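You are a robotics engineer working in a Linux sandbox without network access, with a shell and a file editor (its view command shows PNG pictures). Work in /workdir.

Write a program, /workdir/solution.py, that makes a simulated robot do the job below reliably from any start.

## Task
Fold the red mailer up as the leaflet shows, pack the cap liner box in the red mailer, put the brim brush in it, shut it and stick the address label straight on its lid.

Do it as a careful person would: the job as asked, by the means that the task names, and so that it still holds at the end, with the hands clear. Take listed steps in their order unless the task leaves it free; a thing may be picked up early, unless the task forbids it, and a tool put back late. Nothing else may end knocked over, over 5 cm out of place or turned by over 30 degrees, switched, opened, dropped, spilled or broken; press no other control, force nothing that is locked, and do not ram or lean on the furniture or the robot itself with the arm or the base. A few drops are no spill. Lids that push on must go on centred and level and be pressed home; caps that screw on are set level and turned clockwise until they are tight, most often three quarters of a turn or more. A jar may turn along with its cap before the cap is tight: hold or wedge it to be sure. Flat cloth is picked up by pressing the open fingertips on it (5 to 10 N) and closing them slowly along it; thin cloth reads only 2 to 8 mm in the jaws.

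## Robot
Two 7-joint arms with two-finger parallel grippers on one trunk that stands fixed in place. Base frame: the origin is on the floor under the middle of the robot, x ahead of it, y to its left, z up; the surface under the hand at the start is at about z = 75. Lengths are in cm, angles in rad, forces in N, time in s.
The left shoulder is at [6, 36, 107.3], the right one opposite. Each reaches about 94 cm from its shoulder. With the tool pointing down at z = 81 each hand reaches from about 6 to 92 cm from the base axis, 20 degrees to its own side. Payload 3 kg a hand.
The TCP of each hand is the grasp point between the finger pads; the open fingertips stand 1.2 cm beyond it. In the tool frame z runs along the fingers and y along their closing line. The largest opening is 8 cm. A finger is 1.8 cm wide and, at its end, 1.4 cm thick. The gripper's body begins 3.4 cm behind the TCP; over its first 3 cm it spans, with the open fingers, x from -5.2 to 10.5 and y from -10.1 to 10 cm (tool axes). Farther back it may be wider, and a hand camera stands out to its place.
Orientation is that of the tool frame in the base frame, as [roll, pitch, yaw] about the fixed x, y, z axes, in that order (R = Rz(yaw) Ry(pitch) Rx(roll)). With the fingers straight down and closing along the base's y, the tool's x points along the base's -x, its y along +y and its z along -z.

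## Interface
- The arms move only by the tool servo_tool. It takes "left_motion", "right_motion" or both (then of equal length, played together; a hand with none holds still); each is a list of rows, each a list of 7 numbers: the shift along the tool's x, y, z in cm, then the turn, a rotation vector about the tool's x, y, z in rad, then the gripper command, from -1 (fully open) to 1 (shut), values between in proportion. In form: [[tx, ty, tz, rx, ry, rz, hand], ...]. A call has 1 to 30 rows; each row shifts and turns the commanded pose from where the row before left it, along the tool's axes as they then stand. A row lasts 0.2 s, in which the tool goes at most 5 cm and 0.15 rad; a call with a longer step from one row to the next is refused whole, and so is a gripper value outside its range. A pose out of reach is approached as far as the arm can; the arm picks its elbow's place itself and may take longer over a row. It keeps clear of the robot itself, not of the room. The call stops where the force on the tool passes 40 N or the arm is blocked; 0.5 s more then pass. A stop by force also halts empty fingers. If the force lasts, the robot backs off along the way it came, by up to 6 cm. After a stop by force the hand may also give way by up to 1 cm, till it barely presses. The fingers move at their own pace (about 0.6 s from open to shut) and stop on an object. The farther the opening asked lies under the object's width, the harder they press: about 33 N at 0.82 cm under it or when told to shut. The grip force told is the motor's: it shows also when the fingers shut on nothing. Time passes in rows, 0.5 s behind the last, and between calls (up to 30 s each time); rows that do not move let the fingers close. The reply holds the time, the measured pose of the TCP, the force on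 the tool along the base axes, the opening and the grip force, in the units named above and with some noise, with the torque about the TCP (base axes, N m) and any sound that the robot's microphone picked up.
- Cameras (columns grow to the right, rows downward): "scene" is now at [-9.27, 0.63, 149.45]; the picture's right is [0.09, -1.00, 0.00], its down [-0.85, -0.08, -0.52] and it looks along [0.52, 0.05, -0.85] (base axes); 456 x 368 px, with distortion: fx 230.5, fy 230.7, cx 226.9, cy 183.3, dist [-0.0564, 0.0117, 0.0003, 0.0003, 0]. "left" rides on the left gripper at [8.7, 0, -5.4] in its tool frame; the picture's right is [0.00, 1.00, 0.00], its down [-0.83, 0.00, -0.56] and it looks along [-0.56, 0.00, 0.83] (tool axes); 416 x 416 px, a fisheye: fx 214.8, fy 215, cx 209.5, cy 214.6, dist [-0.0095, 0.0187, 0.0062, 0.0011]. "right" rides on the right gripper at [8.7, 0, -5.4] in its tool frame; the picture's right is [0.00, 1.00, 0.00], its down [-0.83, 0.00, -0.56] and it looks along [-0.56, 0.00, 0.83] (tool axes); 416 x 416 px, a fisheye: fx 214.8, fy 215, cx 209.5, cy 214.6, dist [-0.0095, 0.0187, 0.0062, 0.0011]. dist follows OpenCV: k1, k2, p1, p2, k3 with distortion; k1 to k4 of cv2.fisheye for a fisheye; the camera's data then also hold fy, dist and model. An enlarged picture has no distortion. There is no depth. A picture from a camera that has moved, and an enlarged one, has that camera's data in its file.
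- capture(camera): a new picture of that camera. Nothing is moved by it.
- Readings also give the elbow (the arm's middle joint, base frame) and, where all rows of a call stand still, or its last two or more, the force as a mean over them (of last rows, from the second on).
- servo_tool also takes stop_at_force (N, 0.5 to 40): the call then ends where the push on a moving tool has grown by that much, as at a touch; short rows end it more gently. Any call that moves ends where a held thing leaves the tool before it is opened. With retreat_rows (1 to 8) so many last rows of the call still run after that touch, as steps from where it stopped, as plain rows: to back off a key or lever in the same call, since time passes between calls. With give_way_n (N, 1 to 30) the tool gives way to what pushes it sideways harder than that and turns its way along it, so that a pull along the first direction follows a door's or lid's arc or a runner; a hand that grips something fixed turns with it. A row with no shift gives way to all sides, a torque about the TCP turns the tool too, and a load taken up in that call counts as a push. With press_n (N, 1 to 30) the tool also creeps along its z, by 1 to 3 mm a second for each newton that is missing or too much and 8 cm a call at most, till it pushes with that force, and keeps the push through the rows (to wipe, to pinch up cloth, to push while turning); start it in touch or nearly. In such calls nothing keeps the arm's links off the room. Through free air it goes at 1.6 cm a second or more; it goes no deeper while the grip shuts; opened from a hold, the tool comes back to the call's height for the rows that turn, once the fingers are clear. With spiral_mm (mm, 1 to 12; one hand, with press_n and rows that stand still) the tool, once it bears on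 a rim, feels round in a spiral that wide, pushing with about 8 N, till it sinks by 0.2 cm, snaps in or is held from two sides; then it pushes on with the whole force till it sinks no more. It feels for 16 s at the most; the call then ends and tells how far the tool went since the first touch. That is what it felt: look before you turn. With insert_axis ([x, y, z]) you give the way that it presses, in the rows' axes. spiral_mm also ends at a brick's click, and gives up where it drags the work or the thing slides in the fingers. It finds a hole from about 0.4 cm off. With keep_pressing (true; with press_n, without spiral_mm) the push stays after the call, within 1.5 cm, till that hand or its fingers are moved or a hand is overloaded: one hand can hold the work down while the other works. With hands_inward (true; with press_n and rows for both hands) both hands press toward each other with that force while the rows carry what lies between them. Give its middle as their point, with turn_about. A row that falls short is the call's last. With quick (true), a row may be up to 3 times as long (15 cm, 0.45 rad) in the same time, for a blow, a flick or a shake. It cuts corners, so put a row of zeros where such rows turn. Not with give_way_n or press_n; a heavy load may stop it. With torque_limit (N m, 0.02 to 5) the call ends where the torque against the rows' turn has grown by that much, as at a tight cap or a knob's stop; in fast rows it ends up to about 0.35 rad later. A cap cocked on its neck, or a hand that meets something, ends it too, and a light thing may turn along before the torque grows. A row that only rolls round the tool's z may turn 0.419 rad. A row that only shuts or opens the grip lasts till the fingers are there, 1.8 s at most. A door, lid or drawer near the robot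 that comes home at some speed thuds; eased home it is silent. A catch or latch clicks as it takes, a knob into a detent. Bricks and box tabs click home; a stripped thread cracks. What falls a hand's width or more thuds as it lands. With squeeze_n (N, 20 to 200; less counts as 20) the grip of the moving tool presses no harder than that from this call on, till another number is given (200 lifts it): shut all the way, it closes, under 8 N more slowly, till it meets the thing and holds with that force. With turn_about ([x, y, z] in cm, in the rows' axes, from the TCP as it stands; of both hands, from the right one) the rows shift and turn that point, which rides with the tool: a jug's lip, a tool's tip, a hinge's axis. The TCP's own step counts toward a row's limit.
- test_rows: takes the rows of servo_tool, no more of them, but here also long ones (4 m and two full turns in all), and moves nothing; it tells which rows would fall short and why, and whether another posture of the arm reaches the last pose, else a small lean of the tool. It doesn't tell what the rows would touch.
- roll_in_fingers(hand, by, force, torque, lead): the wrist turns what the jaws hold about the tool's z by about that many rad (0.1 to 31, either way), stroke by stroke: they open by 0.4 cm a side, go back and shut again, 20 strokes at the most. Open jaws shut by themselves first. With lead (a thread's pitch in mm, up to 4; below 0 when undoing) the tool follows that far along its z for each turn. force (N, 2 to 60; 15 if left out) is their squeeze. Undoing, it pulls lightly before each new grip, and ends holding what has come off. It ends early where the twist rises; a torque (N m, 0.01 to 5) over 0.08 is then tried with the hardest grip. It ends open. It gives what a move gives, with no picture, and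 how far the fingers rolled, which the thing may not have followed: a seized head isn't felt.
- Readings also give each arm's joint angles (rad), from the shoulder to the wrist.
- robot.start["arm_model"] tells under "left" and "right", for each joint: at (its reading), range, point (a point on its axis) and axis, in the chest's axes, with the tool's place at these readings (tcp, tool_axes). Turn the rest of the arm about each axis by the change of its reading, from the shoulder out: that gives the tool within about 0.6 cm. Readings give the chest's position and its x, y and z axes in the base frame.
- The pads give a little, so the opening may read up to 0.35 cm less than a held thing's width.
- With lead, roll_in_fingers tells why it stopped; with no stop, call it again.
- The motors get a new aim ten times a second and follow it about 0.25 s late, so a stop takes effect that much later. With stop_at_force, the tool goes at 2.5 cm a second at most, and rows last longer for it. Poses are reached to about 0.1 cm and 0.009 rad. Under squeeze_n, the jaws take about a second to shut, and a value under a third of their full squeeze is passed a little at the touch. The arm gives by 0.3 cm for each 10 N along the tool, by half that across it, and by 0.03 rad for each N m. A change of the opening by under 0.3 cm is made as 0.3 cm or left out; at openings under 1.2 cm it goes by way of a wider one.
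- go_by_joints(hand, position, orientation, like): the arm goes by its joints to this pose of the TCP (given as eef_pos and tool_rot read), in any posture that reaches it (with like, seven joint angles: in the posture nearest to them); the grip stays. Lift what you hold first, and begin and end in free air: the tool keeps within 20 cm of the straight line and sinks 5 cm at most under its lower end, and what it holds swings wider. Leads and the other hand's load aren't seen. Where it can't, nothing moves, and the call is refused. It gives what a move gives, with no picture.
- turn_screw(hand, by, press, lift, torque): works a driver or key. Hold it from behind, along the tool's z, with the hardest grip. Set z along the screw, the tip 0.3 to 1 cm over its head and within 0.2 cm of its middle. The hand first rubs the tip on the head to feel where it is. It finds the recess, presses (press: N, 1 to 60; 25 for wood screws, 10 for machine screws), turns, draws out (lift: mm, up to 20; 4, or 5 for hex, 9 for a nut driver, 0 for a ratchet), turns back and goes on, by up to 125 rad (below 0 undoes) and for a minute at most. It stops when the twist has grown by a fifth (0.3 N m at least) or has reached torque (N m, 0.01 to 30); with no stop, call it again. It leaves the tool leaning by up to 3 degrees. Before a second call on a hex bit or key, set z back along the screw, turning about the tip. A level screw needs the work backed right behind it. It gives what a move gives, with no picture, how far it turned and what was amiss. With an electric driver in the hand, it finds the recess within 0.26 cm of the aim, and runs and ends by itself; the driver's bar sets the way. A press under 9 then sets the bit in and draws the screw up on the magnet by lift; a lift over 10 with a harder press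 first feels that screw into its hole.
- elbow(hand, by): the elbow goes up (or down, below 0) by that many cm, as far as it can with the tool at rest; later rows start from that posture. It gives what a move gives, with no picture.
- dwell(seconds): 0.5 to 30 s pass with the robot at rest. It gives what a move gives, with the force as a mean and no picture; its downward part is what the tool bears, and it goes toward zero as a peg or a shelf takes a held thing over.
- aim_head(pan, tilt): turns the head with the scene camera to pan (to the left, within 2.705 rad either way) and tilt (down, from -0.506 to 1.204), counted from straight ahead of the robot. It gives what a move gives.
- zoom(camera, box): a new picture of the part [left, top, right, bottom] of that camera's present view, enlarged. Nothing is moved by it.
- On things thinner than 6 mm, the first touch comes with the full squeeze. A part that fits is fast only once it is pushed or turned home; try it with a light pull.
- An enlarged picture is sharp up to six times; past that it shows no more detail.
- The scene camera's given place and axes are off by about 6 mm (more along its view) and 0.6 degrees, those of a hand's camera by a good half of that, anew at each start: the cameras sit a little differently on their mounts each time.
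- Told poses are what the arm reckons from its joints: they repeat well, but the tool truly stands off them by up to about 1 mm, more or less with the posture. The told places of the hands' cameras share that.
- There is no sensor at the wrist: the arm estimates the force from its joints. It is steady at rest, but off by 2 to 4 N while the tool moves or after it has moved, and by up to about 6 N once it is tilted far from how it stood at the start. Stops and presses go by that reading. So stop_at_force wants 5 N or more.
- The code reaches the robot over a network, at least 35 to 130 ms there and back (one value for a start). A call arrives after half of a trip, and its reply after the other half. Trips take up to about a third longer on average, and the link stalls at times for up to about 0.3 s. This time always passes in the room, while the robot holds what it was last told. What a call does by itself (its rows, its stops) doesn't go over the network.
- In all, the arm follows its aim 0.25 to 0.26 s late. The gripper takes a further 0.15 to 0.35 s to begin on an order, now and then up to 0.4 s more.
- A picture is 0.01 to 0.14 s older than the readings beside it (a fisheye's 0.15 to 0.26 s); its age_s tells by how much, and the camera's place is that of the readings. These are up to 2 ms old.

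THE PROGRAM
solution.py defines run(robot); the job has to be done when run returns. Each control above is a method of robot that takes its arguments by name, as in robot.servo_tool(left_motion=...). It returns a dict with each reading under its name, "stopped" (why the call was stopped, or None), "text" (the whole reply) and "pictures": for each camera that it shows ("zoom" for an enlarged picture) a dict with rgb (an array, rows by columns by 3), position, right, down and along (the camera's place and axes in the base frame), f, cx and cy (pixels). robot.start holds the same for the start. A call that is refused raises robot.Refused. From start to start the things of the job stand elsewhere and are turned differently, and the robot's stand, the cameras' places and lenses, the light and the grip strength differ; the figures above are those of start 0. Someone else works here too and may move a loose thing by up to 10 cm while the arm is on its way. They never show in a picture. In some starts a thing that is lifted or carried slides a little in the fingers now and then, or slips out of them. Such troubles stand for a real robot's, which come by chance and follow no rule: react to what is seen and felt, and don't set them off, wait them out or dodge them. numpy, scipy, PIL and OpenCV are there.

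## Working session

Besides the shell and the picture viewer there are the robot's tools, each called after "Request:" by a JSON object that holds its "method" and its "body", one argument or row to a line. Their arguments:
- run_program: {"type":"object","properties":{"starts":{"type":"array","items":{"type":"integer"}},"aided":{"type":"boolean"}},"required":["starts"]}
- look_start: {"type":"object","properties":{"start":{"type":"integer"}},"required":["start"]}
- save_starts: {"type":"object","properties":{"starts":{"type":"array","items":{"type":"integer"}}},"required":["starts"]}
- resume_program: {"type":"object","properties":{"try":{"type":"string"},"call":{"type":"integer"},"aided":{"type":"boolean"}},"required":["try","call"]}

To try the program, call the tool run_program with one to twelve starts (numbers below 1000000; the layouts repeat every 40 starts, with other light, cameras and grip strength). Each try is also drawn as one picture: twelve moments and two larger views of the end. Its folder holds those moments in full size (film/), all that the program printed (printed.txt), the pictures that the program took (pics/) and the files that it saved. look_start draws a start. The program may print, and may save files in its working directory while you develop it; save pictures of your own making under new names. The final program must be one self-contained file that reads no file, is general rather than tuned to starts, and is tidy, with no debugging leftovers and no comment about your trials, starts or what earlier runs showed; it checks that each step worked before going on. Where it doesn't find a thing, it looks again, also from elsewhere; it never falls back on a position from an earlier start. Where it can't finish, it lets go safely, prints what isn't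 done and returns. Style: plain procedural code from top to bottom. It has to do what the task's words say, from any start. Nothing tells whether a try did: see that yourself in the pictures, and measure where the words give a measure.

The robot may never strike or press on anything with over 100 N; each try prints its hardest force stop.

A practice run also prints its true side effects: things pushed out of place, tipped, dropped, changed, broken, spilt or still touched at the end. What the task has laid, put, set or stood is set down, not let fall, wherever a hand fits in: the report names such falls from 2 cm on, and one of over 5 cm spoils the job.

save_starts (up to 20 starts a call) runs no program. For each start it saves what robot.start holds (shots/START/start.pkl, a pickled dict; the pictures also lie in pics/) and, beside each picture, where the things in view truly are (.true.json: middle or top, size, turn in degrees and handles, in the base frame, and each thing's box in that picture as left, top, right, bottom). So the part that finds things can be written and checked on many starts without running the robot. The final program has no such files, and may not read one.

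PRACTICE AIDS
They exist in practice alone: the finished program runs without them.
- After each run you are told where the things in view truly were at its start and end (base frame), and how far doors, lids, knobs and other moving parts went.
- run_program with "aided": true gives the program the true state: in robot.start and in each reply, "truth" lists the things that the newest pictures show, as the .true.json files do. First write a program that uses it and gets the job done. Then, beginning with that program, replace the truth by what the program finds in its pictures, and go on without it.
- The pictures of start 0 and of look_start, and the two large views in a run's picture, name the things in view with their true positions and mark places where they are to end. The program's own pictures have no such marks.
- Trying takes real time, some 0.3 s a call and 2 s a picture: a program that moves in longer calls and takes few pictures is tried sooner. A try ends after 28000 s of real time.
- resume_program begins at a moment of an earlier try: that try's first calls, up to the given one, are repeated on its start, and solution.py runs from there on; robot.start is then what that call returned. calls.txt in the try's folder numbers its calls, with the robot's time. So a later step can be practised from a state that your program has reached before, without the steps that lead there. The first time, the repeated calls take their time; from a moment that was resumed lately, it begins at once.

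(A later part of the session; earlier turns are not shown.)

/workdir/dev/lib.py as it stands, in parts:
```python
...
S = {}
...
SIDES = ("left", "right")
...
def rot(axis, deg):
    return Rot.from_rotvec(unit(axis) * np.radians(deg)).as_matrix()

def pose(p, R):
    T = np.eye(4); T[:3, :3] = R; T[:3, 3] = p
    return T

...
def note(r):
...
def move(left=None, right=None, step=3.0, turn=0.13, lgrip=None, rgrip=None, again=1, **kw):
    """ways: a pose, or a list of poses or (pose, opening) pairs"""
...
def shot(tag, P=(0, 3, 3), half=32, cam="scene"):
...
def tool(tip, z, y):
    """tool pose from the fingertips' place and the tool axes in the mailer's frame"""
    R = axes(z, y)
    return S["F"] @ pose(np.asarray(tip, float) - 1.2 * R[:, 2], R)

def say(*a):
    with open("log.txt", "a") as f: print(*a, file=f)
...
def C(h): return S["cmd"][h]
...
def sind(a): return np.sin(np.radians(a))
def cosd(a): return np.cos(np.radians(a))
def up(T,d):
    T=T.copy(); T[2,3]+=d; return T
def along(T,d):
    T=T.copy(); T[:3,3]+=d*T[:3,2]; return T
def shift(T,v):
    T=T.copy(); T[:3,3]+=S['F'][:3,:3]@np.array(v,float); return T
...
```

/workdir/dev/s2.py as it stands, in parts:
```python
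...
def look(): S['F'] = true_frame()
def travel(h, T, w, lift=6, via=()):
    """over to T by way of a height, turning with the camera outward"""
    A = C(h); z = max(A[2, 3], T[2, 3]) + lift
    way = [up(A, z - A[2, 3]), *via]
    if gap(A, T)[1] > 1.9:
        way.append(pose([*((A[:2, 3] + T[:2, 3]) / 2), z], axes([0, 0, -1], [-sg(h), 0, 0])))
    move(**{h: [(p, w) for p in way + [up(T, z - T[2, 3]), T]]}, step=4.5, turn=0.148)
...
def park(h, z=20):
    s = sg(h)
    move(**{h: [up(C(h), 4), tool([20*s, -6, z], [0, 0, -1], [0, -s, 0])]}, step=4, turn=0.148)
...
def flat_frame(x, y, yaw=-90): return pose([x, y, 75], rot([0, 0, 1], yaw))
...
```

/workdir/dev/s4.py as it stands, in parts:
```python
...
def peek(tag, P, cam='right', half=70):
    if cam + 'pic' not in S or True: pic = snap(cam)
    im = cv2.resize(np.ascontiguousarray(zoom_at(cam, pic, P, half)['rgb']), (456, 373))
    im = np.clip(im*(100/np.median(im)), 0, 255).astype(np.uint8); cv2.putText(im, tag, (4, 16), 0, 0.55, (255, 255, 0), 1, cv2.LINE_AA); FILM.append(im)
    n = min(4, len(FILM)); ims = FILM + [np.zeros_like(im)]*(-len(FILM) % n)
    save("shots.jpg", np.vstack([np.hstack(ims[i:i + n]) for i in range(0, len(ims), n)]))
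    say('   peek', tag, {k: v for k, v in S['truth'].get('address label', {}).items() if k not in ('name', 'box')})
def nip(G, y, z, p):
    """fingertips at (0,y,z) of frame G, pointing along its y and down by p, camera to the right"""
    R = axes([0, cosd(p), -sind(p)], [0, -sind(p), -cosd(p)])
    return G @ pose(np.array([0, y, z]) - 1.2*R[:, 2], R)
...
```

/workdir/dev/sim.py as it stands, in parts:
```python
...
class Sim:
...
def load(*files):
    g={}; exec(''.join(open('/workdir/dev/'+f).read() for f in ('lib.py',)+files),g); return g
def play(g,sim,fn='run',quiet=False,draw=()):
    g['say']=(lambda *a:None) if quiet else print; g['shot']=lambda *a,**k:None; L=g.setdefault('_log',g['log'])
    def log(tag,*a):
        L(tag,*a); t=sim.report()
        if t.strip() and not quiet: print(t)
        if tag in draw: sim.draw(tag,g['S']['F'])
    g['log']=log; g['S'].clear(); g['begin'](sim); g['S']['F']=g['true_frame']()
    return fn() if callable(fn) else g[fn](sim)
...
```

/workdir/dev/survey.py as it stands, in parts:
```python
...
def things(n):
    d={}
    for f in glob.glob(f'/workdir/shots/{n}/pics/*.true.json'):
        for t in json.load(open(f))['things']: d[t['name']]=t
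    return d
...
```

```bash
cd /workdir; ./lq | sed -E 's/ @.*//'
```

```text
/workdir/runs/069_start3
[before] t=472.4 R tip[33.3, 5.48, 8.27] f[-1.2, 0.3, 2.2] w3.5 q[1.0, 0.4, -0.4, 2.3, -2.2, 0.6, 1.3]
   peek before {'centre': [63.3, -6.9, 83.3], 'size': [6.0, 8.5, 0.0], 'yaw': -91.0, 'tilt': 0, 'foot_top_z': [83.2, 83.4]}
   peek in {'centre': [63.3, -6.9, 83.3], 'size': [6.0, 8.5, 0.0], 'yaw': -91.0, 'tilt': 0, 'foot_top_z': [83.2, 83.4]}
[shut] t=476.2 R tip[33.41, 9.99, 8.95] f[0.8, 0.1, 15.9] w0.07 q[0.9, 0.5, -0.4, 2.1, -2.2, 0.5, 1.2]
   peek shut {'centre': [63.4, -6.9, 84.0], 'size': [6.0, 8.5, 0.0], 'yaw': -91.0, 'tilt': 0, 'foot_top_z': [83.3, 84.7]}
[lift] t=477.6 R tip[33.42, 9.92, 9.19] f[-1.1, 1.0, 1.0] w0.04 q[0.9, 0.5, -0.4, 2.1, -2.2, 0.5, 1.2]
   peek z1 {'centre': [63.3, -7.0, 84.2], 'size': [6.0, 8.5, 0.0], 'yaw': -91.0, 'tilt': 4, 'foot_top_z': [83.3, 85.1]}
[lift] t=479.2 R tip[33.44, 10.23, 10.73] f[-1.2, 0.0, 0.6] w0.04 q[0.9, 0.5, -0.4, 2.1, -2.2, 0.5, 1.2]
   peek z2.5 {'centre': [63.5, -6.9, 84.9], 'size': [6.0, 8.5, 0.0], 'yaw': -91.0, 'tilt': 21, 'foot_top_z': [83.3, 86.6]}
[lift] t=480.8 R tip[33.42, 10.6, 12.23] f[-0.9, 0.6, 0.1] w0.04 q[0.9, 0.4, -0.4, 2.1, -2.2, 0.5, 1.1]
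   peek z4 {'centre': [63.5, -6.9, 85.7], 'size': [6.0, 8.5, 0.0], 'yaw': -91.0, 'tilt': 35, 'foot_top_z': [83.3, 88.1]}
[lift] t=482.4 R tip[33.44, 10.62, 14.17] f[-1.7, 0.3, 0.1] w0.04 q[1.0, 0.4, -0.4, 2.2, -2.1, 0.4, 1.1]
   peek z6 {'centre': [63.4, -7.0, 87.5], 'size': [6.0, 8.5, 0.0], 'yaw': -91.0, 'tilt': 38, 'foot_top_z': [85.0, 90.1]}
[lift] t=485.1 R tip[33.44, 9.53, 18.23] f[-0.2, 1.0, 0.7] w0.04 q[1.0, 0.3, -0.4, 2.2, -2.1, 0.4, 1.0]
   peek z10 {'centre': [62.4, -7.0, 91.6], 'size': [6.0, 8.5, 0.0], 'yaw': -91.0, 'tilt': 38, 'foot_top_z': [89.0, 94.1]}
234 485.3 s zoom
08:58:18
```

View /workdir/shots.jpg

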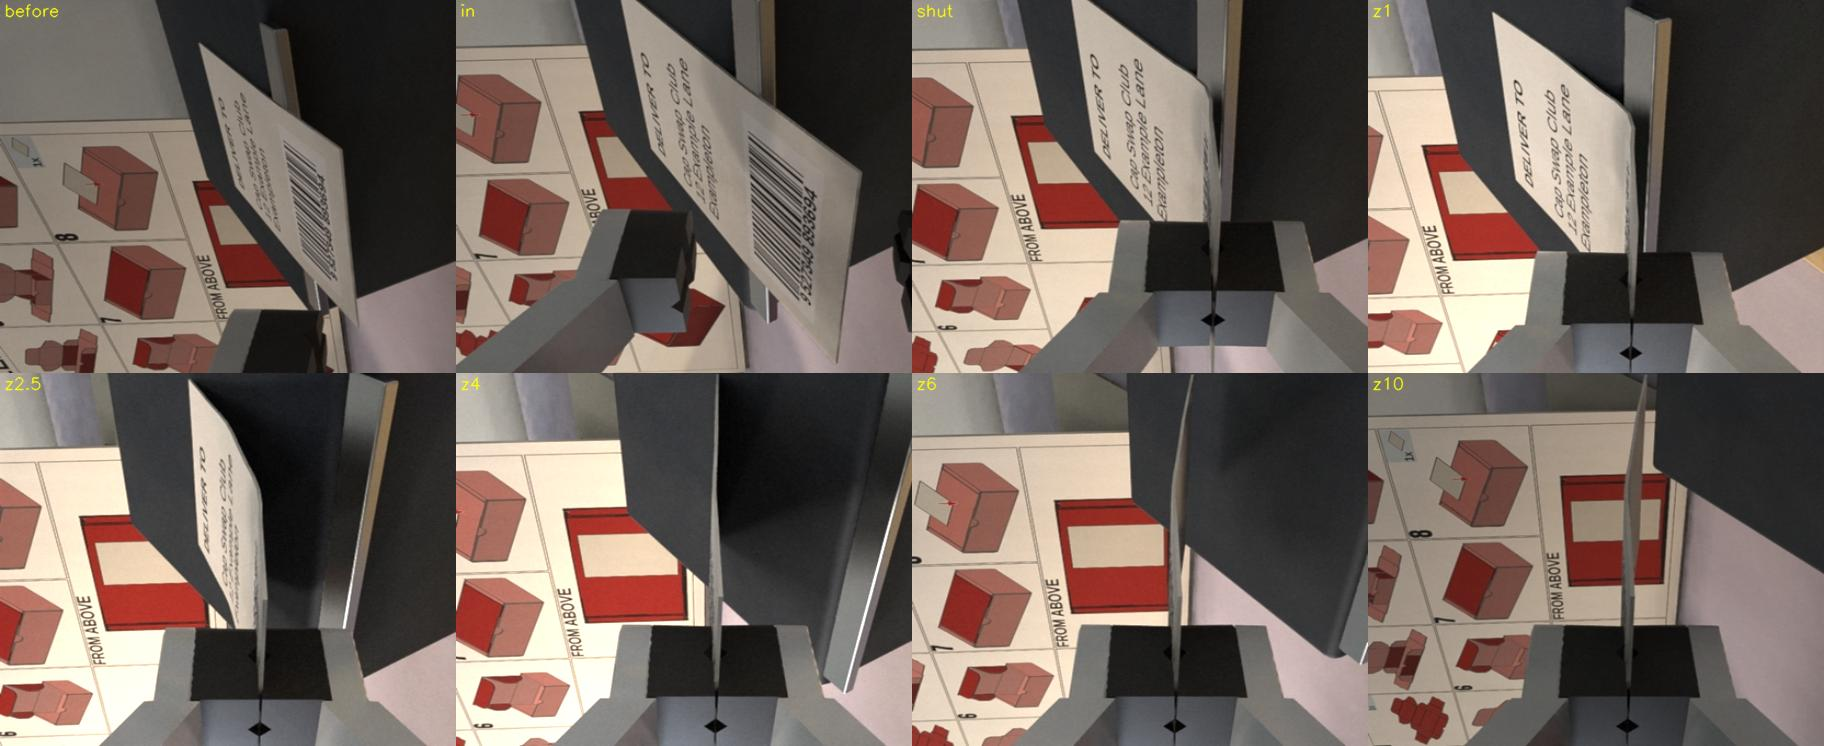

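```bash
cd /workdir/dev; cat >> s4.py <<'E'
def dab_pose(x, y, z, t=28):
    d = np.array([-cosd(45), sind(45), 0])
    return tool([x, y, z + 0.88*sind(t)], -d*sind(t) - [0, 0, cosd(t)], [d[1], -d[0], 0])
def stick(p=32):
    look(); G = S['F'] @ pose([2.7, 0.17, 6.4], np.eye(3))
    def at(flat, lift=0):
        free = 7.0 - flat; a = p + 5*free/7
        return nip(G, 4.25 - flat - free*cosd(a), free*sind(a) + lift, p)
    move(right=[at(0, 5), at(0, 1)], step=3, turn=0.148); log('over', ['right']); P = G[:3, 3]; peek('over', P)
    for f, l in ((0, 0.1), (1.5, 0), (3, 0), (4.5, 0)):
        move(right=[at(f, l)], step=0.4); log('lay', ['right']); peek(f'f{f}', P)
    travel('left', dab_pose(2.2, 3.0, 7.4), 0, 4); move(left=dab_pose(2.2, 3.0, 6.0), step=0.3); log('pin'); peek('pin', P)
    A = C('right'); move(right=[(shift(along(A, 0), [0, 0.3, 0.5]), 1.2)]); peek('open', P)
    for d in (1, 2, 3.5):
        move(right=[shift(A, [0, -d, 0.5])], step=0.4); log('off'); peek(f'off{d}', P)
    move(right=shift(A, [6, -8, 6]))
    for y in (1.5, 0, -1.5, -3):
        move(left=[up(C('left'), 1.2), dab_pose(2.7, y, 7.2), dab_pose(2.7, y, 6.3), dab_pose(2.7, y, 5.95)], step=1); log('dab', ['left'])
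    move(left=up(C('left'), 6)); park('left'); shot('end', (0, 0, 6), 16); say(S['truth'].get('address label')); shot('r', cam='right', half=0)
E
cat > e16.py <<'E'
def main():
    S['q']=1
    note(S['robot'].capture(camera='scene')); stick()
E
./mk s2.py s3.py s4.py e16.py
cat > t1.py <<'E'
from sim import *
g=load('s2.py','s3.py','s4.py'); globals().update(g); g['peek']=lambda *a,**k:None
A={'front wall':89,'back wall':89,'lid':91,'tuck flap':89,'left lid wing':91,'right lid wing':91}
for h in SIDES: A.update({f'{h} {n}':90 for n in ('front ear','back ear','outer wall','wall top','inner wall')})
def go():
    S['q']=1; G=pose([63,-7,83],rot([0,0,1],-90))
    move(left=tool([-20, -6, 20], [0, 0, -1], [0, 1, 0]),right=[(nip(G,-3,10,32),0)]); stick()
sim=Sim(at=(50.7,26.4,-90),edge=35,hard=0.57,ang=A,neg=-170)
try: play(g,sim,go,draw=('pin',))
except Halt: pass
E
./tq | sed -E 's/ @.*//'
```

```text
[over] R tip[2.7, -1.17, 11.61] f[0.0, 0.0, -0.0] w0.02 q[0.8, 0.8, 0.4, 1.7, -1.7, 1.1, 0.6]
[lay] R tip[2.7, -1.17, 10.71] f[0.0, 0.0, -0.0] w0.02 q[0.8, 0.8, 0.4, 1.6, -1.7, 1.1, 0.7]
[lay] R tip[2.7, -1.53, 9.63] f[0.0, 0.0, -0.0] w0.02 q[0.8, 0.8, 0.4, 1.6, -1.7, 1.1, 0.7]
[lay] R tip[2.7, -1.86, 8.69] f[-0.0, 0.0, -0.0] w0.02 q[0.8, 0.8, 0.4, 1.6, -1.7, 1.1, 0.7]
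[lay] R tip[2.7, -2.16, 7.79] f[-0.0, 0.0, -0.0] w0.02 q[0.8, 0.9, 0.4, 1.6, -1.7, 1.1, 0.7]
[pin] L tip[2.2, 3.04, 6.78] f[1.7, 0.1, 13.2] w0.02 q[0.5, 0.5, -0.4, 2.2, 0.7, 1.0, -2.7] R tip[2.7, -2.16, 7.79] f[-0.0, -0.0, -0.0] w0.02 q[0.8, 0.9, 0.4, 1.6, -1.7, 1.1, 0.7]
      L+:lid=14 near2.9(2, 1)
[off] L tip[2.21, 3.04, 6.78] f[2.1, 0.1, 13.3] w0.02 q[0.5, 0.5, -0.4, 2.2, 0.7, 1.0, -2.7] R tip[2.7, -3.16, 8.29] f[-0.0, -0.0, 0.0] w1.2 q[0.8, 0.8, 0.4, 1.7, -1.7, 1.1, 0.7]
      L+:lid=18 near3.4(2, 1)
[off] L tip[2.21, 3.04, 6.78] f[2.2, 0.1, 13.2] w0.02 q[0.5, 0.5, -0.4, 2.2, 0.7, 1.0, -2.7] R tip[2.7, -4.16, 8.29] f[0.0, -0.0, 0.0] w1.2 q[0.8, 0.8, 0.4, 1.7, -1.7, 1.1, 0.7]
      L+:lid=14 near4.9(2, 1)
[off] L tip[2.21, 3.04, 6.78] f[2.3, 0.1, 13.3] w0.02 q[0.5, 0.5, -0.4, 2.2, 0.7, 1.0, -2.7] R tip[2.7, -5.66, 8.29] f[-0.0, -0.0, 0.0] w1.2 q[0.8, 0.8, 0.4, 1.7, -1.7, 1.1, 0.7]
      L+:lid=14
[dab] L tip[2.69, 1.54, 6.73] f[1.6, 0.1, 13.3] w0.02 q[0.5, 0.4, -0.4, 2.2, 0.7, 1.0, -2.7]
      L+:lid=15
[dab] L tip[2.69, 0.04, 6.68] f[1.4, 0.1, 11.5] w0.02 q[0.6, 0.4, -0.4, 2.3, 0.7, 1.0, -2.7]
      L+:lid=13
[dab] L tip[2.7, -1.47, 6.64] f[1.2, 0.1, 9.9] w0.02 q[0.6, 0.4, -0.4, 2.3, 0.7, 0.9, -2.7]
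      L+:lid=11
[dab] L tip[2.7, -2.97, 6.59] f[0.9, 0.0, 8.2] w0.02 q[0.6, 0.3, -0.4, 2.4, 0.7, 0.9, -2.7]
      L+:lid=9
None
```

Request:
{"method": "resume_program", "body": {
  "try": "069_start3",
  "call": 234,
  "aided": true
}}

```text
start 3: the program crashed; ended at 485 s after 1 calls; force stops 0; side effects: parcel label is still touched; picture: runs/070_start3/film.png
truly, at the start (base frame, cm): red mailer middle [49.7, 20.3, 75.1], turned -111.0 degrees; cap liner box middle [52.3, -9.6, 76.6], turned -84.0 degrees; red mailer inside top [50.1, 20.2, 75.3], turned -111.0 degrees; brim brush middle [44.9, -10.5, 76.7], turned -84.0 degrees; address label middle [63.3, -8.4, 83.3], turned -84.0 degrees; red mailer left outer wall middle [53.9, 30.9, 75.1], turned to -0.0 degrees (shut 90.0, open 0.0); cap brush middle [65.9, -32.8, 76.6], turned -62.0 degrees; red mailer left wall top middle [55.2, 34.1, 75.1], turned to -0.0 degrees (shut 90.0, open 0.0); red mailer left back ear middle [60.7, 26.9, 75.1], turned to 0.0 degrees (shut 90.0, open 0.0); red mailer left front ear middle [46.2, 32.6, 75.1], turned to -0.0 degrees (shut 90.0, open 0.0); red mailer left inner wall middle [56.4, 37.1, 75.1], turned to -0.0 degrees (shut 90.0, open 0.0); red mailer back wall middle [57.2, 17.4, 75.1], turned to -0.0 degrees (shut 90.0, open 0.0); label feeder middle [67.3, -8.0, 79.5], turned -84.0 degrees; red mailer front wall middle [42.4, 23.2, 75.1], turned to 0.0 degrees (shut 90.0, open 0.0); red mailer left lid wing middle [67.8, 23.3, 75.1], turned to 0.0 degrees (shut 90.0, open 0.0); parcel board middle [57.8, -9.0, 75.4], turned -84.0 degrees
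truly, at the end (base frame, cm): address label middle [62.4, -7.0, 91.6], turned -91.0 degrees; label feeder middle [67.3, -7.0, 79.5], turned -91.0 degrees; parcel board middle [57.7, -6.8, 75.4], turned -91.0 degrees; red mailer left wall top middle [50.7, 34.5, 81.3], turned to 84.0 degrees (shut 90.0, open 0.0); red mailer left outer wall middle [50.8, 34.8, 78.2], turned to 89.6 degrees (shut 90.0, open 0.0); red mailer lid middle [50.8, 26.5, 81.1], turned to 91.4 degrees (shut 90.0, open 0.0); red mailer tuck flap middle [46.1, 26.5, 78.2], turned to 88.2 degrees (shut 90.0, open 0.0); red mailer front wall middle [45.8, 26.5, 78.2], turned to 89.4 degrees (shut 90.0, open 0.0); red mailer right wall top middle [50.7, 18.5, 81.2], turned to 94.9 degrees (shut 90.0, open 0.0); red mailer right outer wall middle [50.7, 18.1, 78.2], turned to 89.6 degrees (shut 90.0, open 0.0); red mailer right inner wall middle [50.7, 18.9, 78.2], turned to 84.4 degrees (shut 90.0, open 0.0); box lid middle [71.7, 59.6, 85.0], turned -95.0 degrees; baseball cap middle [72.9, 59.7, 79.8], its own corners [[59.0, 68.1, 76.2], [58.0, 53.1, 75.9], [78.9, 51.4, 76.5], [87.0, 67.4, 80.9]], 69% lying open; baseball cap middle [74.9, 58.5, 82.3], its own corners [[63.2, 68.1, 78.6], [61.2, 53.9, 77.6], [81.8, 50.3, 81.0], [83.3, 63.8, 83.1]], 72% lying open; baseball cap middle [72.6, 59.7, 79.5], its own corners [[60.1, 68.6, 75.6], [58.7, 53.2, 75.6], [79.6, 52.5, 76.4], [81.3, 65.9, 76.5]], 69% lying open; cap brush middle [65.9, -32.8, 76.6], turned -62.0 degrees
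truly, parts that move: red mailer left outer wall turns from 90 (shut) to 0 (open) degrees: -0 at the start, -0 to 89.6 on the way, 89.6 at the end; red mailer left wall top turns from 90 (shut) to 0 (open) degrees: -0 at the start, -0 to 84 on the way, 84 at the end; red mailer left back ear turns from 90 (shut) to 0 (open) degrees: 0 at the start, 0 to 0 on the way, 0 at the end; red mailer left front ear turns from 90 (shut) to 0 (open) degrees: -0 at the start, -0 to -0 on the way, -0 at the end; red mailer left inner wall turns from 90 (shut) to 0 (open) degrees: -0 at the start, -0 to 95.3 on the way, 95.3 at the end; red mailer back wall turns from 90 (shut) to 0 (open) degrees: -0 at the start, -0 to -0 on the way, -0 at the end; red mailer front wall turns from 90 (shut) to 0 (open) degrees: 0 at the start, 0 to 89.4 on the way, 89.4 at the end; red mailer left lid wing turns from 90 (shut) to 0 (open) degrees: 0 at the start, 0 to 0 on the way, 0 at the end
Traceback (most recent call last):
  File "solution.py", line 241, in run
    try: main()
         ~~~~^^
  File "solution.py", line 581, in main
    note(S['robot'].capture(camera='scene')); stick()
                                              ~~~~~^^
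  File "solution.py", line 564, in stick
    look(); G = S['F'] @ pose([2.7, 0.17, 6.4], np.eye(3))
    ~~~~^^
  File "solution.py", line 252, in look
    def look(): S['F'] = true_frame()
                         ~~~~~~~~~~^^
  File "solution.py", line 144, in true_frame
    m = S["truth"]["red mailer"]
        ~~~~~~~~~~^^^^^^^^^^^^^^
KeyError: 'red mailer'
```

```bash
cd /workdir; ./lq | sed -E 's/ q\[[^]]*\]//g; s/ t0 .*//'
```

```text
/workdir/runs/070_start3
235 485.4 s capture
09:00:23cat: /workdir/runs/070_start3/log.txt: No such file or directory
```

View /workdir/shots.jpg

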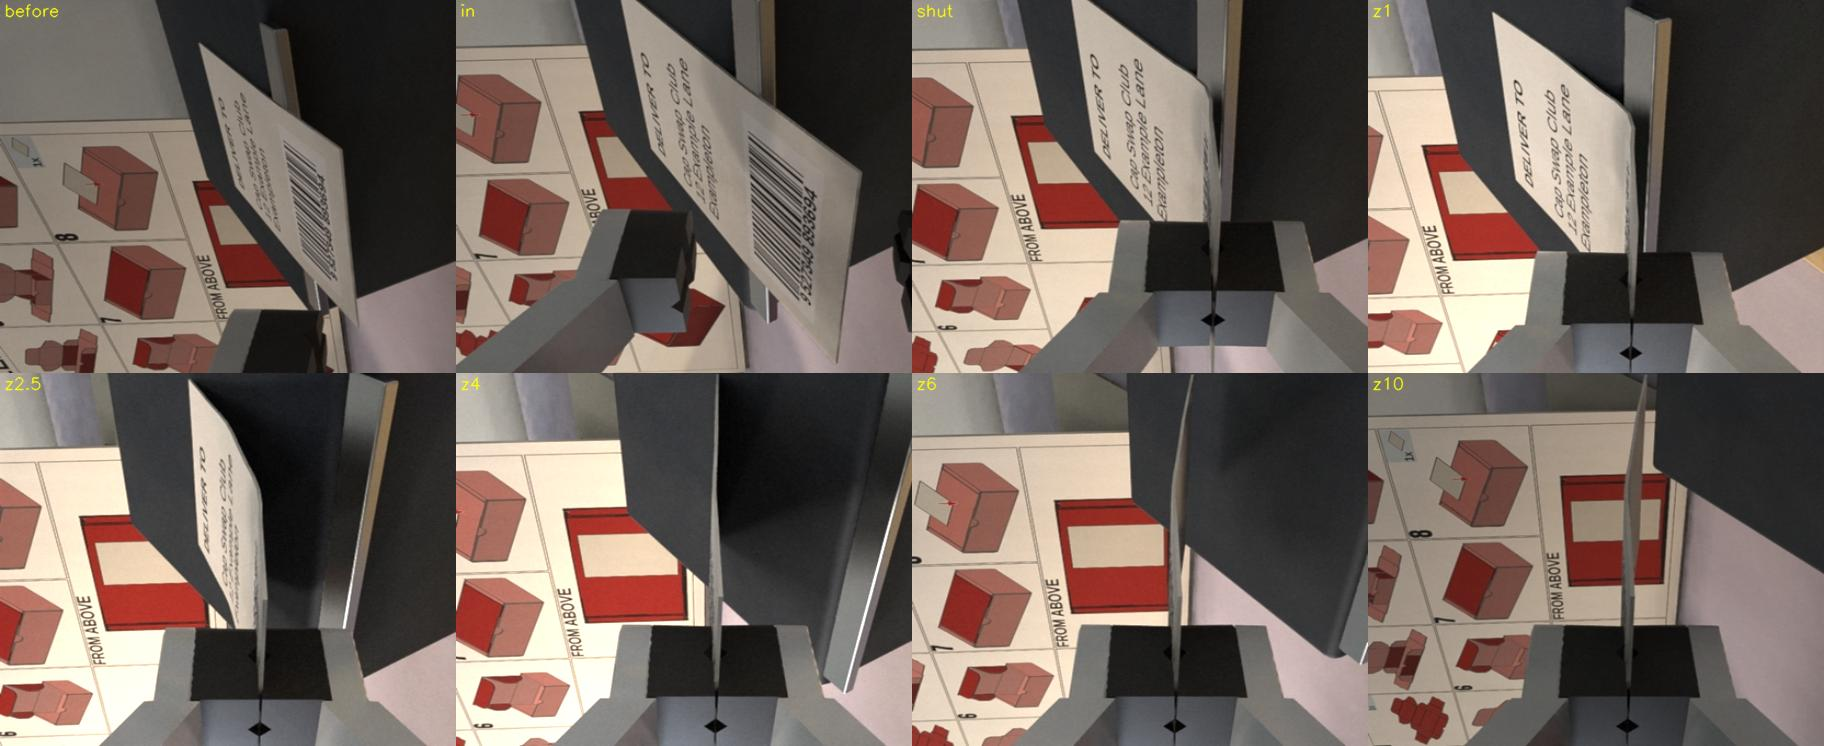

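```bash
cd /workdir/dev; cat > e16.py <<'E'
def look(): S['F']=flat_frame(50.7,26.5)
def main():
    note(S['robot'].capture(camera='scene')); stick()
E
./mk s2.py s3.py s4.py e16.py
```

```text
(no output)
```

Request:
{"method": "resume_program", "body": {
  "try": "069_start3",
  "call": 234,
  "aided": true
}}

```text
start 3: the program ran to its end; ended at 519 s after 42 calls; force stops 0; side effects: none; picture: runs/071_start3/film.png
truly, at the start (base frame, cm): red mailer middle [49.7, 20.3, 75.1], turned -111.0 degrees; cap liner box middle [52.3, -9.6, 76.6], turned -84.0 degrees; red mailer inside top [50.1, 20.2, 75.3], turned -111.0 degrees; brim brush middle [44.9, -10.5, 76.7], turned -84.0 degrees; address label middle [63.3, -8.4, 83.3], turned -84.0 degrees; red mailer left outer wall middle [53.9, 30.9, 75.1], turned to -0.0 degrees (shut 90.0, open 0.0); cap brush middle [65.9, -32.8, 76.6], turned -62.0 degrees; red mailer left wall top middle [55.2, 34.1, 75.1], turned to -0.0 degrees (shut 90.0, open 0.0); red mailer left back ear middle [60.7, 26.9, 75.1], turned to 0.0 degrees (shut 90.0, open 0.0); red mailer left front ear middle [46.2, 32.6, 75.1], turned to -0.0 degrees (shut 90.0, open 0.0); red mailer left inner wall middle [56.4, 37.1, 75.1], turned to -0.0 degrees (shut 90.0, open 0.0); red mailer back wall middle [57.2, 17.4, 75.1], turned to -0.0 degrees (shut 90.0, open 0.0); label feeder middle [67.3, -8.0, 79.5], turned -84.0 degrees; red mailer front wall middle [42.4, 23.2, 75.1], turned to 0.0 degrees (shut 90.0, open 0.0); red mailer left lid wing middle [67.8, 23.3, 75.1], turned to 0.0 degrees (shut 90.0, open 0.0); parcel board middle [57.8, -9.0, 75.4], turned -84.0 degrees
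truly, at the end (base frame, cm): red mailer middle [50.8, 26.5, 75.1], turned -90.0 degrees; address label middle [51.0, 23.7, 81.2], turned -90.0 degrees; red mailer right wall top middle [50.8, 18.4, 81.2], turned to 94.7 degrees (shut 90.0, open 0.0); red mailer front wall middle [45.9, 26.5, 78.2], turned to 89.2 degrees (shut 90.0, open 0.0); red mailer right lid wing middle [51.0, 19.3, 78.8], turned to 91.0 degrees (shut 90.0, open 0.0); red mailer tuck flap middle [46.2, 26.5, 78.1], turned to 88.1 degrees (shut 90.0, open 0.0); red mailer right outer wall middle [50.8, 18.1, 78.2], turned to 89.6 degrees (shut 90.0, open 0.0); red mailer right inner wall middle [50.8, 18.8, 78.2], turned to 84.6 degrees (shut 90.0, open 0.0); red mailer lid middle [50.9, 26.5, 81.0], turned to 91.5 degrees (shut 90.0, open 0.0); red mailer left wall top middle [50.9, 34.5, 81.3], turned to 84.0 degrees (shut 90.0, open 0.0); red mailer back wall middle [55.7, 26.4, 78.2], turned to 91.2 degrees (shut 90.0, open 0.0); red mailer left front ear middle [48.1, 34.5, 78.1], turned to 89.4 degrees (shut 90.0, open 0.0); red mailer left lid wing middle [51.0, 33.6, 78.8], turned to 91.6 degrees (shut 90.0, open 0.0); red mailer left outer wall middle [50.9, 34.8, 78.2], turned to 89.6 degrees (shut 90.0, open 0.0); red mailer left inner wall middle [50.9, 34.1, 78.4], turned to 95.3 degrees (shut 90.0, open 0.0); box lid middle [71.7, 59.6, 85.0], turned -95.0 degrees
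truly, parts that move: red mailer left outer wall turns from 90 (shut) to 0 (open) degrees: -0 at the start, -0 to 89.6 on the way, 89.6 at the end; red mailer left wall top turns from 90 (shut) to 0 (open) degrees: -0 at the start, -0 to 84 on the way, 84 at the end; red mailer left back ear turns from 90 (shut) to 0 (open) degrees: 0 at the start, 0 to 0 on the way, 0 at the end; red mailer left front ear turns from 90 (shut) to 0 (open) degrees: -0 at the start, -0 to 89.4 on the way, 89.4 at the end; red mailer left inner wall turns from 90 (shut) to 0 (open) degrees: -0 at the start, -0 to 95.3 on the way, 95.3 at the end; red mailer back wall turns from 90 (shut) to 0 (open) degrees: -0 at the start, -0 to 91.2 on the way, 91.2 at the end; red mailer front wall turns from 90 (shut) to 0 (open) degrees: 0 at the start, 0 to 89.4 on the way, 89.2 at the end; red mailer left lid wing turns from 90 (shut) to 0 (open) degrees: 0 at the start, 0 to 91.6 on the way, 91.6 at the end
```

```bash
cd /workdir; ./lq | sed -E 's/ q\[[^]]*\]//g; s/ t0 .*//'
```

```text
/workdir/runs/071_start3
[over] t=488.6 R tip[2.68, -1.2, 11.45] f[-0.9, 0.7, 2.2] w0.04 F=89 lid=91 tuck=88
   peek over {'centre': [51.6, 23.8, 84.7], 'size': [6.0, 8.5, 0.0], 'yaw': -90.0, 'tilt': 37, 'foot_top_z': [82.2, 87.3]}
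[lay] t=490.0 R tip[2.68, -1.16, 10.59] f[0.0, 0.9, 2.0] w0.04 @[50.7, 26.5, 75.2] -90.0
   peek f0 {'centre': [51.6, 23.8, 83.9], 'size': [6.0, 8.5, 0.0], 'yaw': -90.0, 'tilt': 37, 'foot_top_z': [81.4, 86.4]}
[lay] t=491.4 R tip[2.73, -1.59, 9.47] f[-0.9, 0.7, 1.0] w0.04 @[50.7, 26.5, 75.2] -90.0
   peek f1.5 {'centre': [51.6, 23.8, 83.4], 'size': [6.0, 8.5, 0.0], 'yaw': -90.0, 'tilt': 27, 'foot_top_z': [81.4, 85.3]}
[lay] t=492.8 R tip[2.69, -1.89, 8.52] f[-0.6, 0.9, 1.5] w0.04 @[50.7, 26.5, 75.2] -90.0
   peek f3 {'centre': [51.4, 23.8, 82.9], 'size': [6.0, 8.5, 0.0], 'yaw': -90.0, 'tilt': 19, 'foot_top_z': [81.4, 84.4]}
[lay] t=494.2 R tip[2.79, -2.22, 7.63] f[-0.4, 0.7, 1.2] w0.04 @[50.7, 26.5, 75.2] -90.0
   peek f4.5 {'centre': [51.2, 23.7, 82.4], 'size': [6.0, 8.5, 0.0], 'yaw': -90.0, 'tilt': 9, 'foot_top_z': [81.4, 83.5]}
[pin] t=499.8 L tip[2.07, 2.95, 6.83] f[-0.6, -0.3, 12.3] w0.0 R tip[2.79, -2.21, 7.66] f[-1.0, 0.7, 0.6] w0.04 F=89 B=90 lid=92 tuck=88 Rw=91
   peek pin {'centre': [51.2, 23.7, 82.4], 'size': [6.0, 8.5, 0.0], 'yaw': -90.0, 'tilt': 13, 'foot_top_z': [81.3, 83.5]}
   peek open {'centre': [51.1, 23.7, 82.4], 'size': [6.0, 8.5, 0.0], 'yaw': -90.0, 'tilt': 17, 'foot_top_z': [81.3, 83.5]}
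[off] t=502.9 L tip[2.07, 2.95, 6.83] f[-0.2, -1.1, 12.6] w0.0 R tip[2.73, -3.23, 8.21] f[-0.6, 1.5, 0.9] w1.24 F=89 B=91 lid=92 tuck=88 Rw=91
   peek off1 {'centre': [51.0, 23.7, 82.1], 'size': [6.0, 8.5, 0.0], 'yaw': -90.0, 'tilt': 12, 'foot_top_z': [81.3, 82.9]}
[off] t=504.4 L tip[2.07, 2.95, 6.83] f[-0.2, -0.9, 12.6] w0.0 R tip[2.7, -4.24, 8.14] f[0.0, 1.8, 1.8] w1.24 F=89 B=91 lid=92 tuck=88 Rw=91
   peek off2 {'centre': [50.9, 23.7, 81.5], 'size': [6.0, 8.5, 0.0], 'yaw': -90.0, 'tilt': 4, 'foot_top_z': [81.3, 81.6]}
[off] t=506.0 L tip[2.07, 2.95, 6.83] f[-0.3, -0.8, 11.9] w0.0 R tip[2.76, -5.75, 8.14] f[-0.6, 1.4, 1.3] w1.24 F=89 B=91 lid=92 tuck=88 Rw=91
   peek off3.5 {'centre': [50.9, 23.7, 81.4], 'size': [6.0, 8.5, 0.0], 'yaw': -90.0, 'tilt': 3, 'foot_top_z': [81.3, 81.6]}
[dab] t=509.5 L tip[2.61, 1.44, 6.78] f[-1.0, -3.1, 14.4] w0.0 @[50.7, 26.5, 75.1] -90.0
[dab] t=511.3 L tip[2.57, -0.07, 6.69] f[0.8, -2.5, 9.8] w0.0 @[50.8, 26.5, 75.1] -90.0
[dab] t=513.1 L tip[2.56, -1.57, 6.6] f[-0.2, -0.3, 8.0] w0.0 @[50.8, 26.4, 75.1] -90.0
[dab] t=515.0 L tip[2.6, -3.07, 6.54] f[0.5, -0.8, 4.4] w0.0 @[50.8, 26.5, 75.1] -90.0
   shot end: @[50.8, 26.5, 75.1] -90.0
{'name': 'address label', 'centre': [51.0, 23.7, 81.2], 'size': [6.0, 8.5, 0.0], 'yaw': -90.0, 'tilt': 3, 'foot_top_z': [81.0, 81.4]}
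   shot r: @[50.8, 26.5, 75.1] -90.0
276 519.2 s capture
09:02:35
```

View /workdir/shots.jpg

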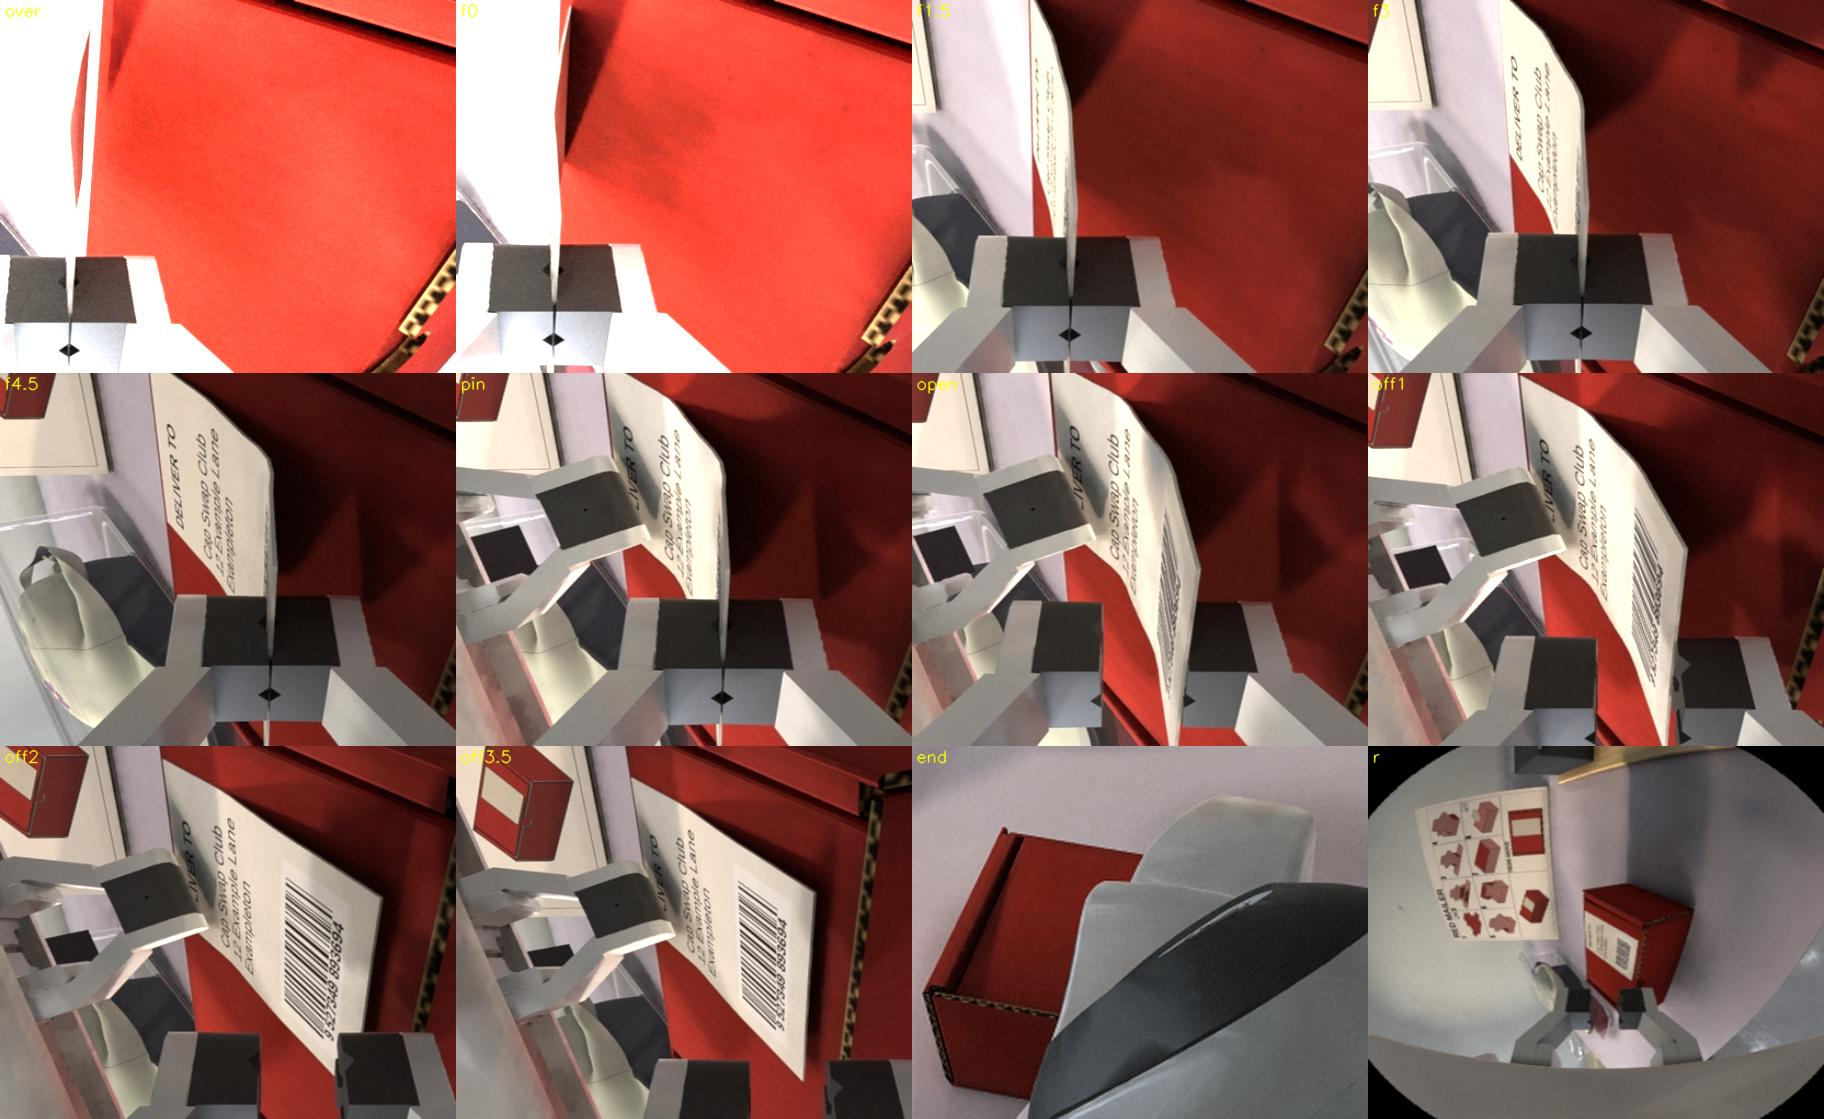

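```bash
cd /workdir/dev; cat survey.py | head -20; python3 - <<'E'
from survey import *
import collections
c=collections.Counter(); sizes=collections.defaultdict(set)
for n in range(40):
    T=things(n)
    for k,t in T.items():
        c[k]+=1
        if 'size' in t and not k.startswith('red mailer '): sizes[k].add(tuple(t['size'])+tuple(t.get('foot_top_z',[])))
for k in sizes: print(k,c[k],sorted(sizes[k])[:4],len(sizes[k]))
E
```

```text
from lib import *
import pickle,json,glob
def things(n):
    d={}
    for f in glob.glob(f'/workdir/shots/{n}/pics/*.true.json'):
        for t in json.load(open(f))['things']: d[t['name']]=t
    return d
def corners(t):
    c=np.array(t['centre'][:2]); a=np.radians(t['yaw']); u=np.array([np.cos(a),np.sin(a)]); v=np.array([-u[1],u[0]])
    return np.array([c+u*t['size'][0]/2*i+v*t['size'][1]/2*j for i,j in ((1,1),(1,-1),(-1,-1),(-1,1))])
if __name__=='__main__':
  names=set()
  for n in range(40):
    st=pickle.load(open(f'/workdir/shots/{n}/start.pkl','rb')); d=things(n); names|=set(d)
    im=flat(st['pictures']['scene'],pose([0,0,75],np.eye(3)),25,60,-60,-35,0.25).astype(float).mean(2)
    p=np.median(im,0); g=np.abs(np.convolve(p,[1,1,0,-1,-1],'same')); g[:4]=0; g[-4:]=0
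    k=np.where(g>0.35*g.max())[0].max(); k=k-4+g[k-4:k+1].argmax()
    l=d['cap liner box']; a=np.radians(l['yaw']); d['parcel board']=dict(centre=[l['centre'][0]-5.5*np.sin(a),l['centre'][1]+5.5*np.cos(a)],size=[15,33],yaw=l['yaw']); b=corners(d['parcel board']); m=d['red mailer']; f=corners(d['label feeder'])
    o=np.argsort(-b[:,1])[:2]; 
    cap=[t for k2,t in d.items() if 'cap' in k2 and 'brush' not in k2 and 'liner' not in k2]
red mailer 40 [(16.6, 9.8, 0.3, 75.0, 75.3)] 1
cap liner box 40 [(10.5, 4.5, 1.7, 75.8, 77.5)] 1
brim brush 40 [(9.0, 3.2, 1.8, 75.8, 77.6)] 1
address label 40 [(6.0, 8.5, 0.0, 83.2, 83.4)] 1
label feeder 26 [(12.0, 11.8, 7.5, 75.8, 83.3)] 1
parcel board 31 [(15.0, 33.0, 0.8, 75.0, 75.8)] 1
cap brush 10 [(17.5, 3.8, 3.2, 75.0, 78.2)] 1
box lid 1 [(23.3, 36.7, 1.5, 84.2, 85.8)] 1
```

```bash
cd /workdir; python3 - <<'E'
import cv2,pickle,numpy as np
ims=[]
for n in range(40):
    s=pickle.load(open(f'shots/{n}/start.pkl','rb')); im=s['pictures']['scene']['rgb'][40:250,60:400]
    im=np.clip(im*(110/np.median(im)),0,255).astype(np.uint8); im=cv2.resize(im,(255,158),interpolation=cv2.INTER_AREA); cv2.putText(im,str(n),(2,14),0,.5,(255,255,0),1); ims.append(im)
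cv2.imwrite('m.png',np.vstack([np.hstack(ims[i:i+8]) for i in range(0,40,8)])[...,::-1])
E
```

```text
(no output)
```

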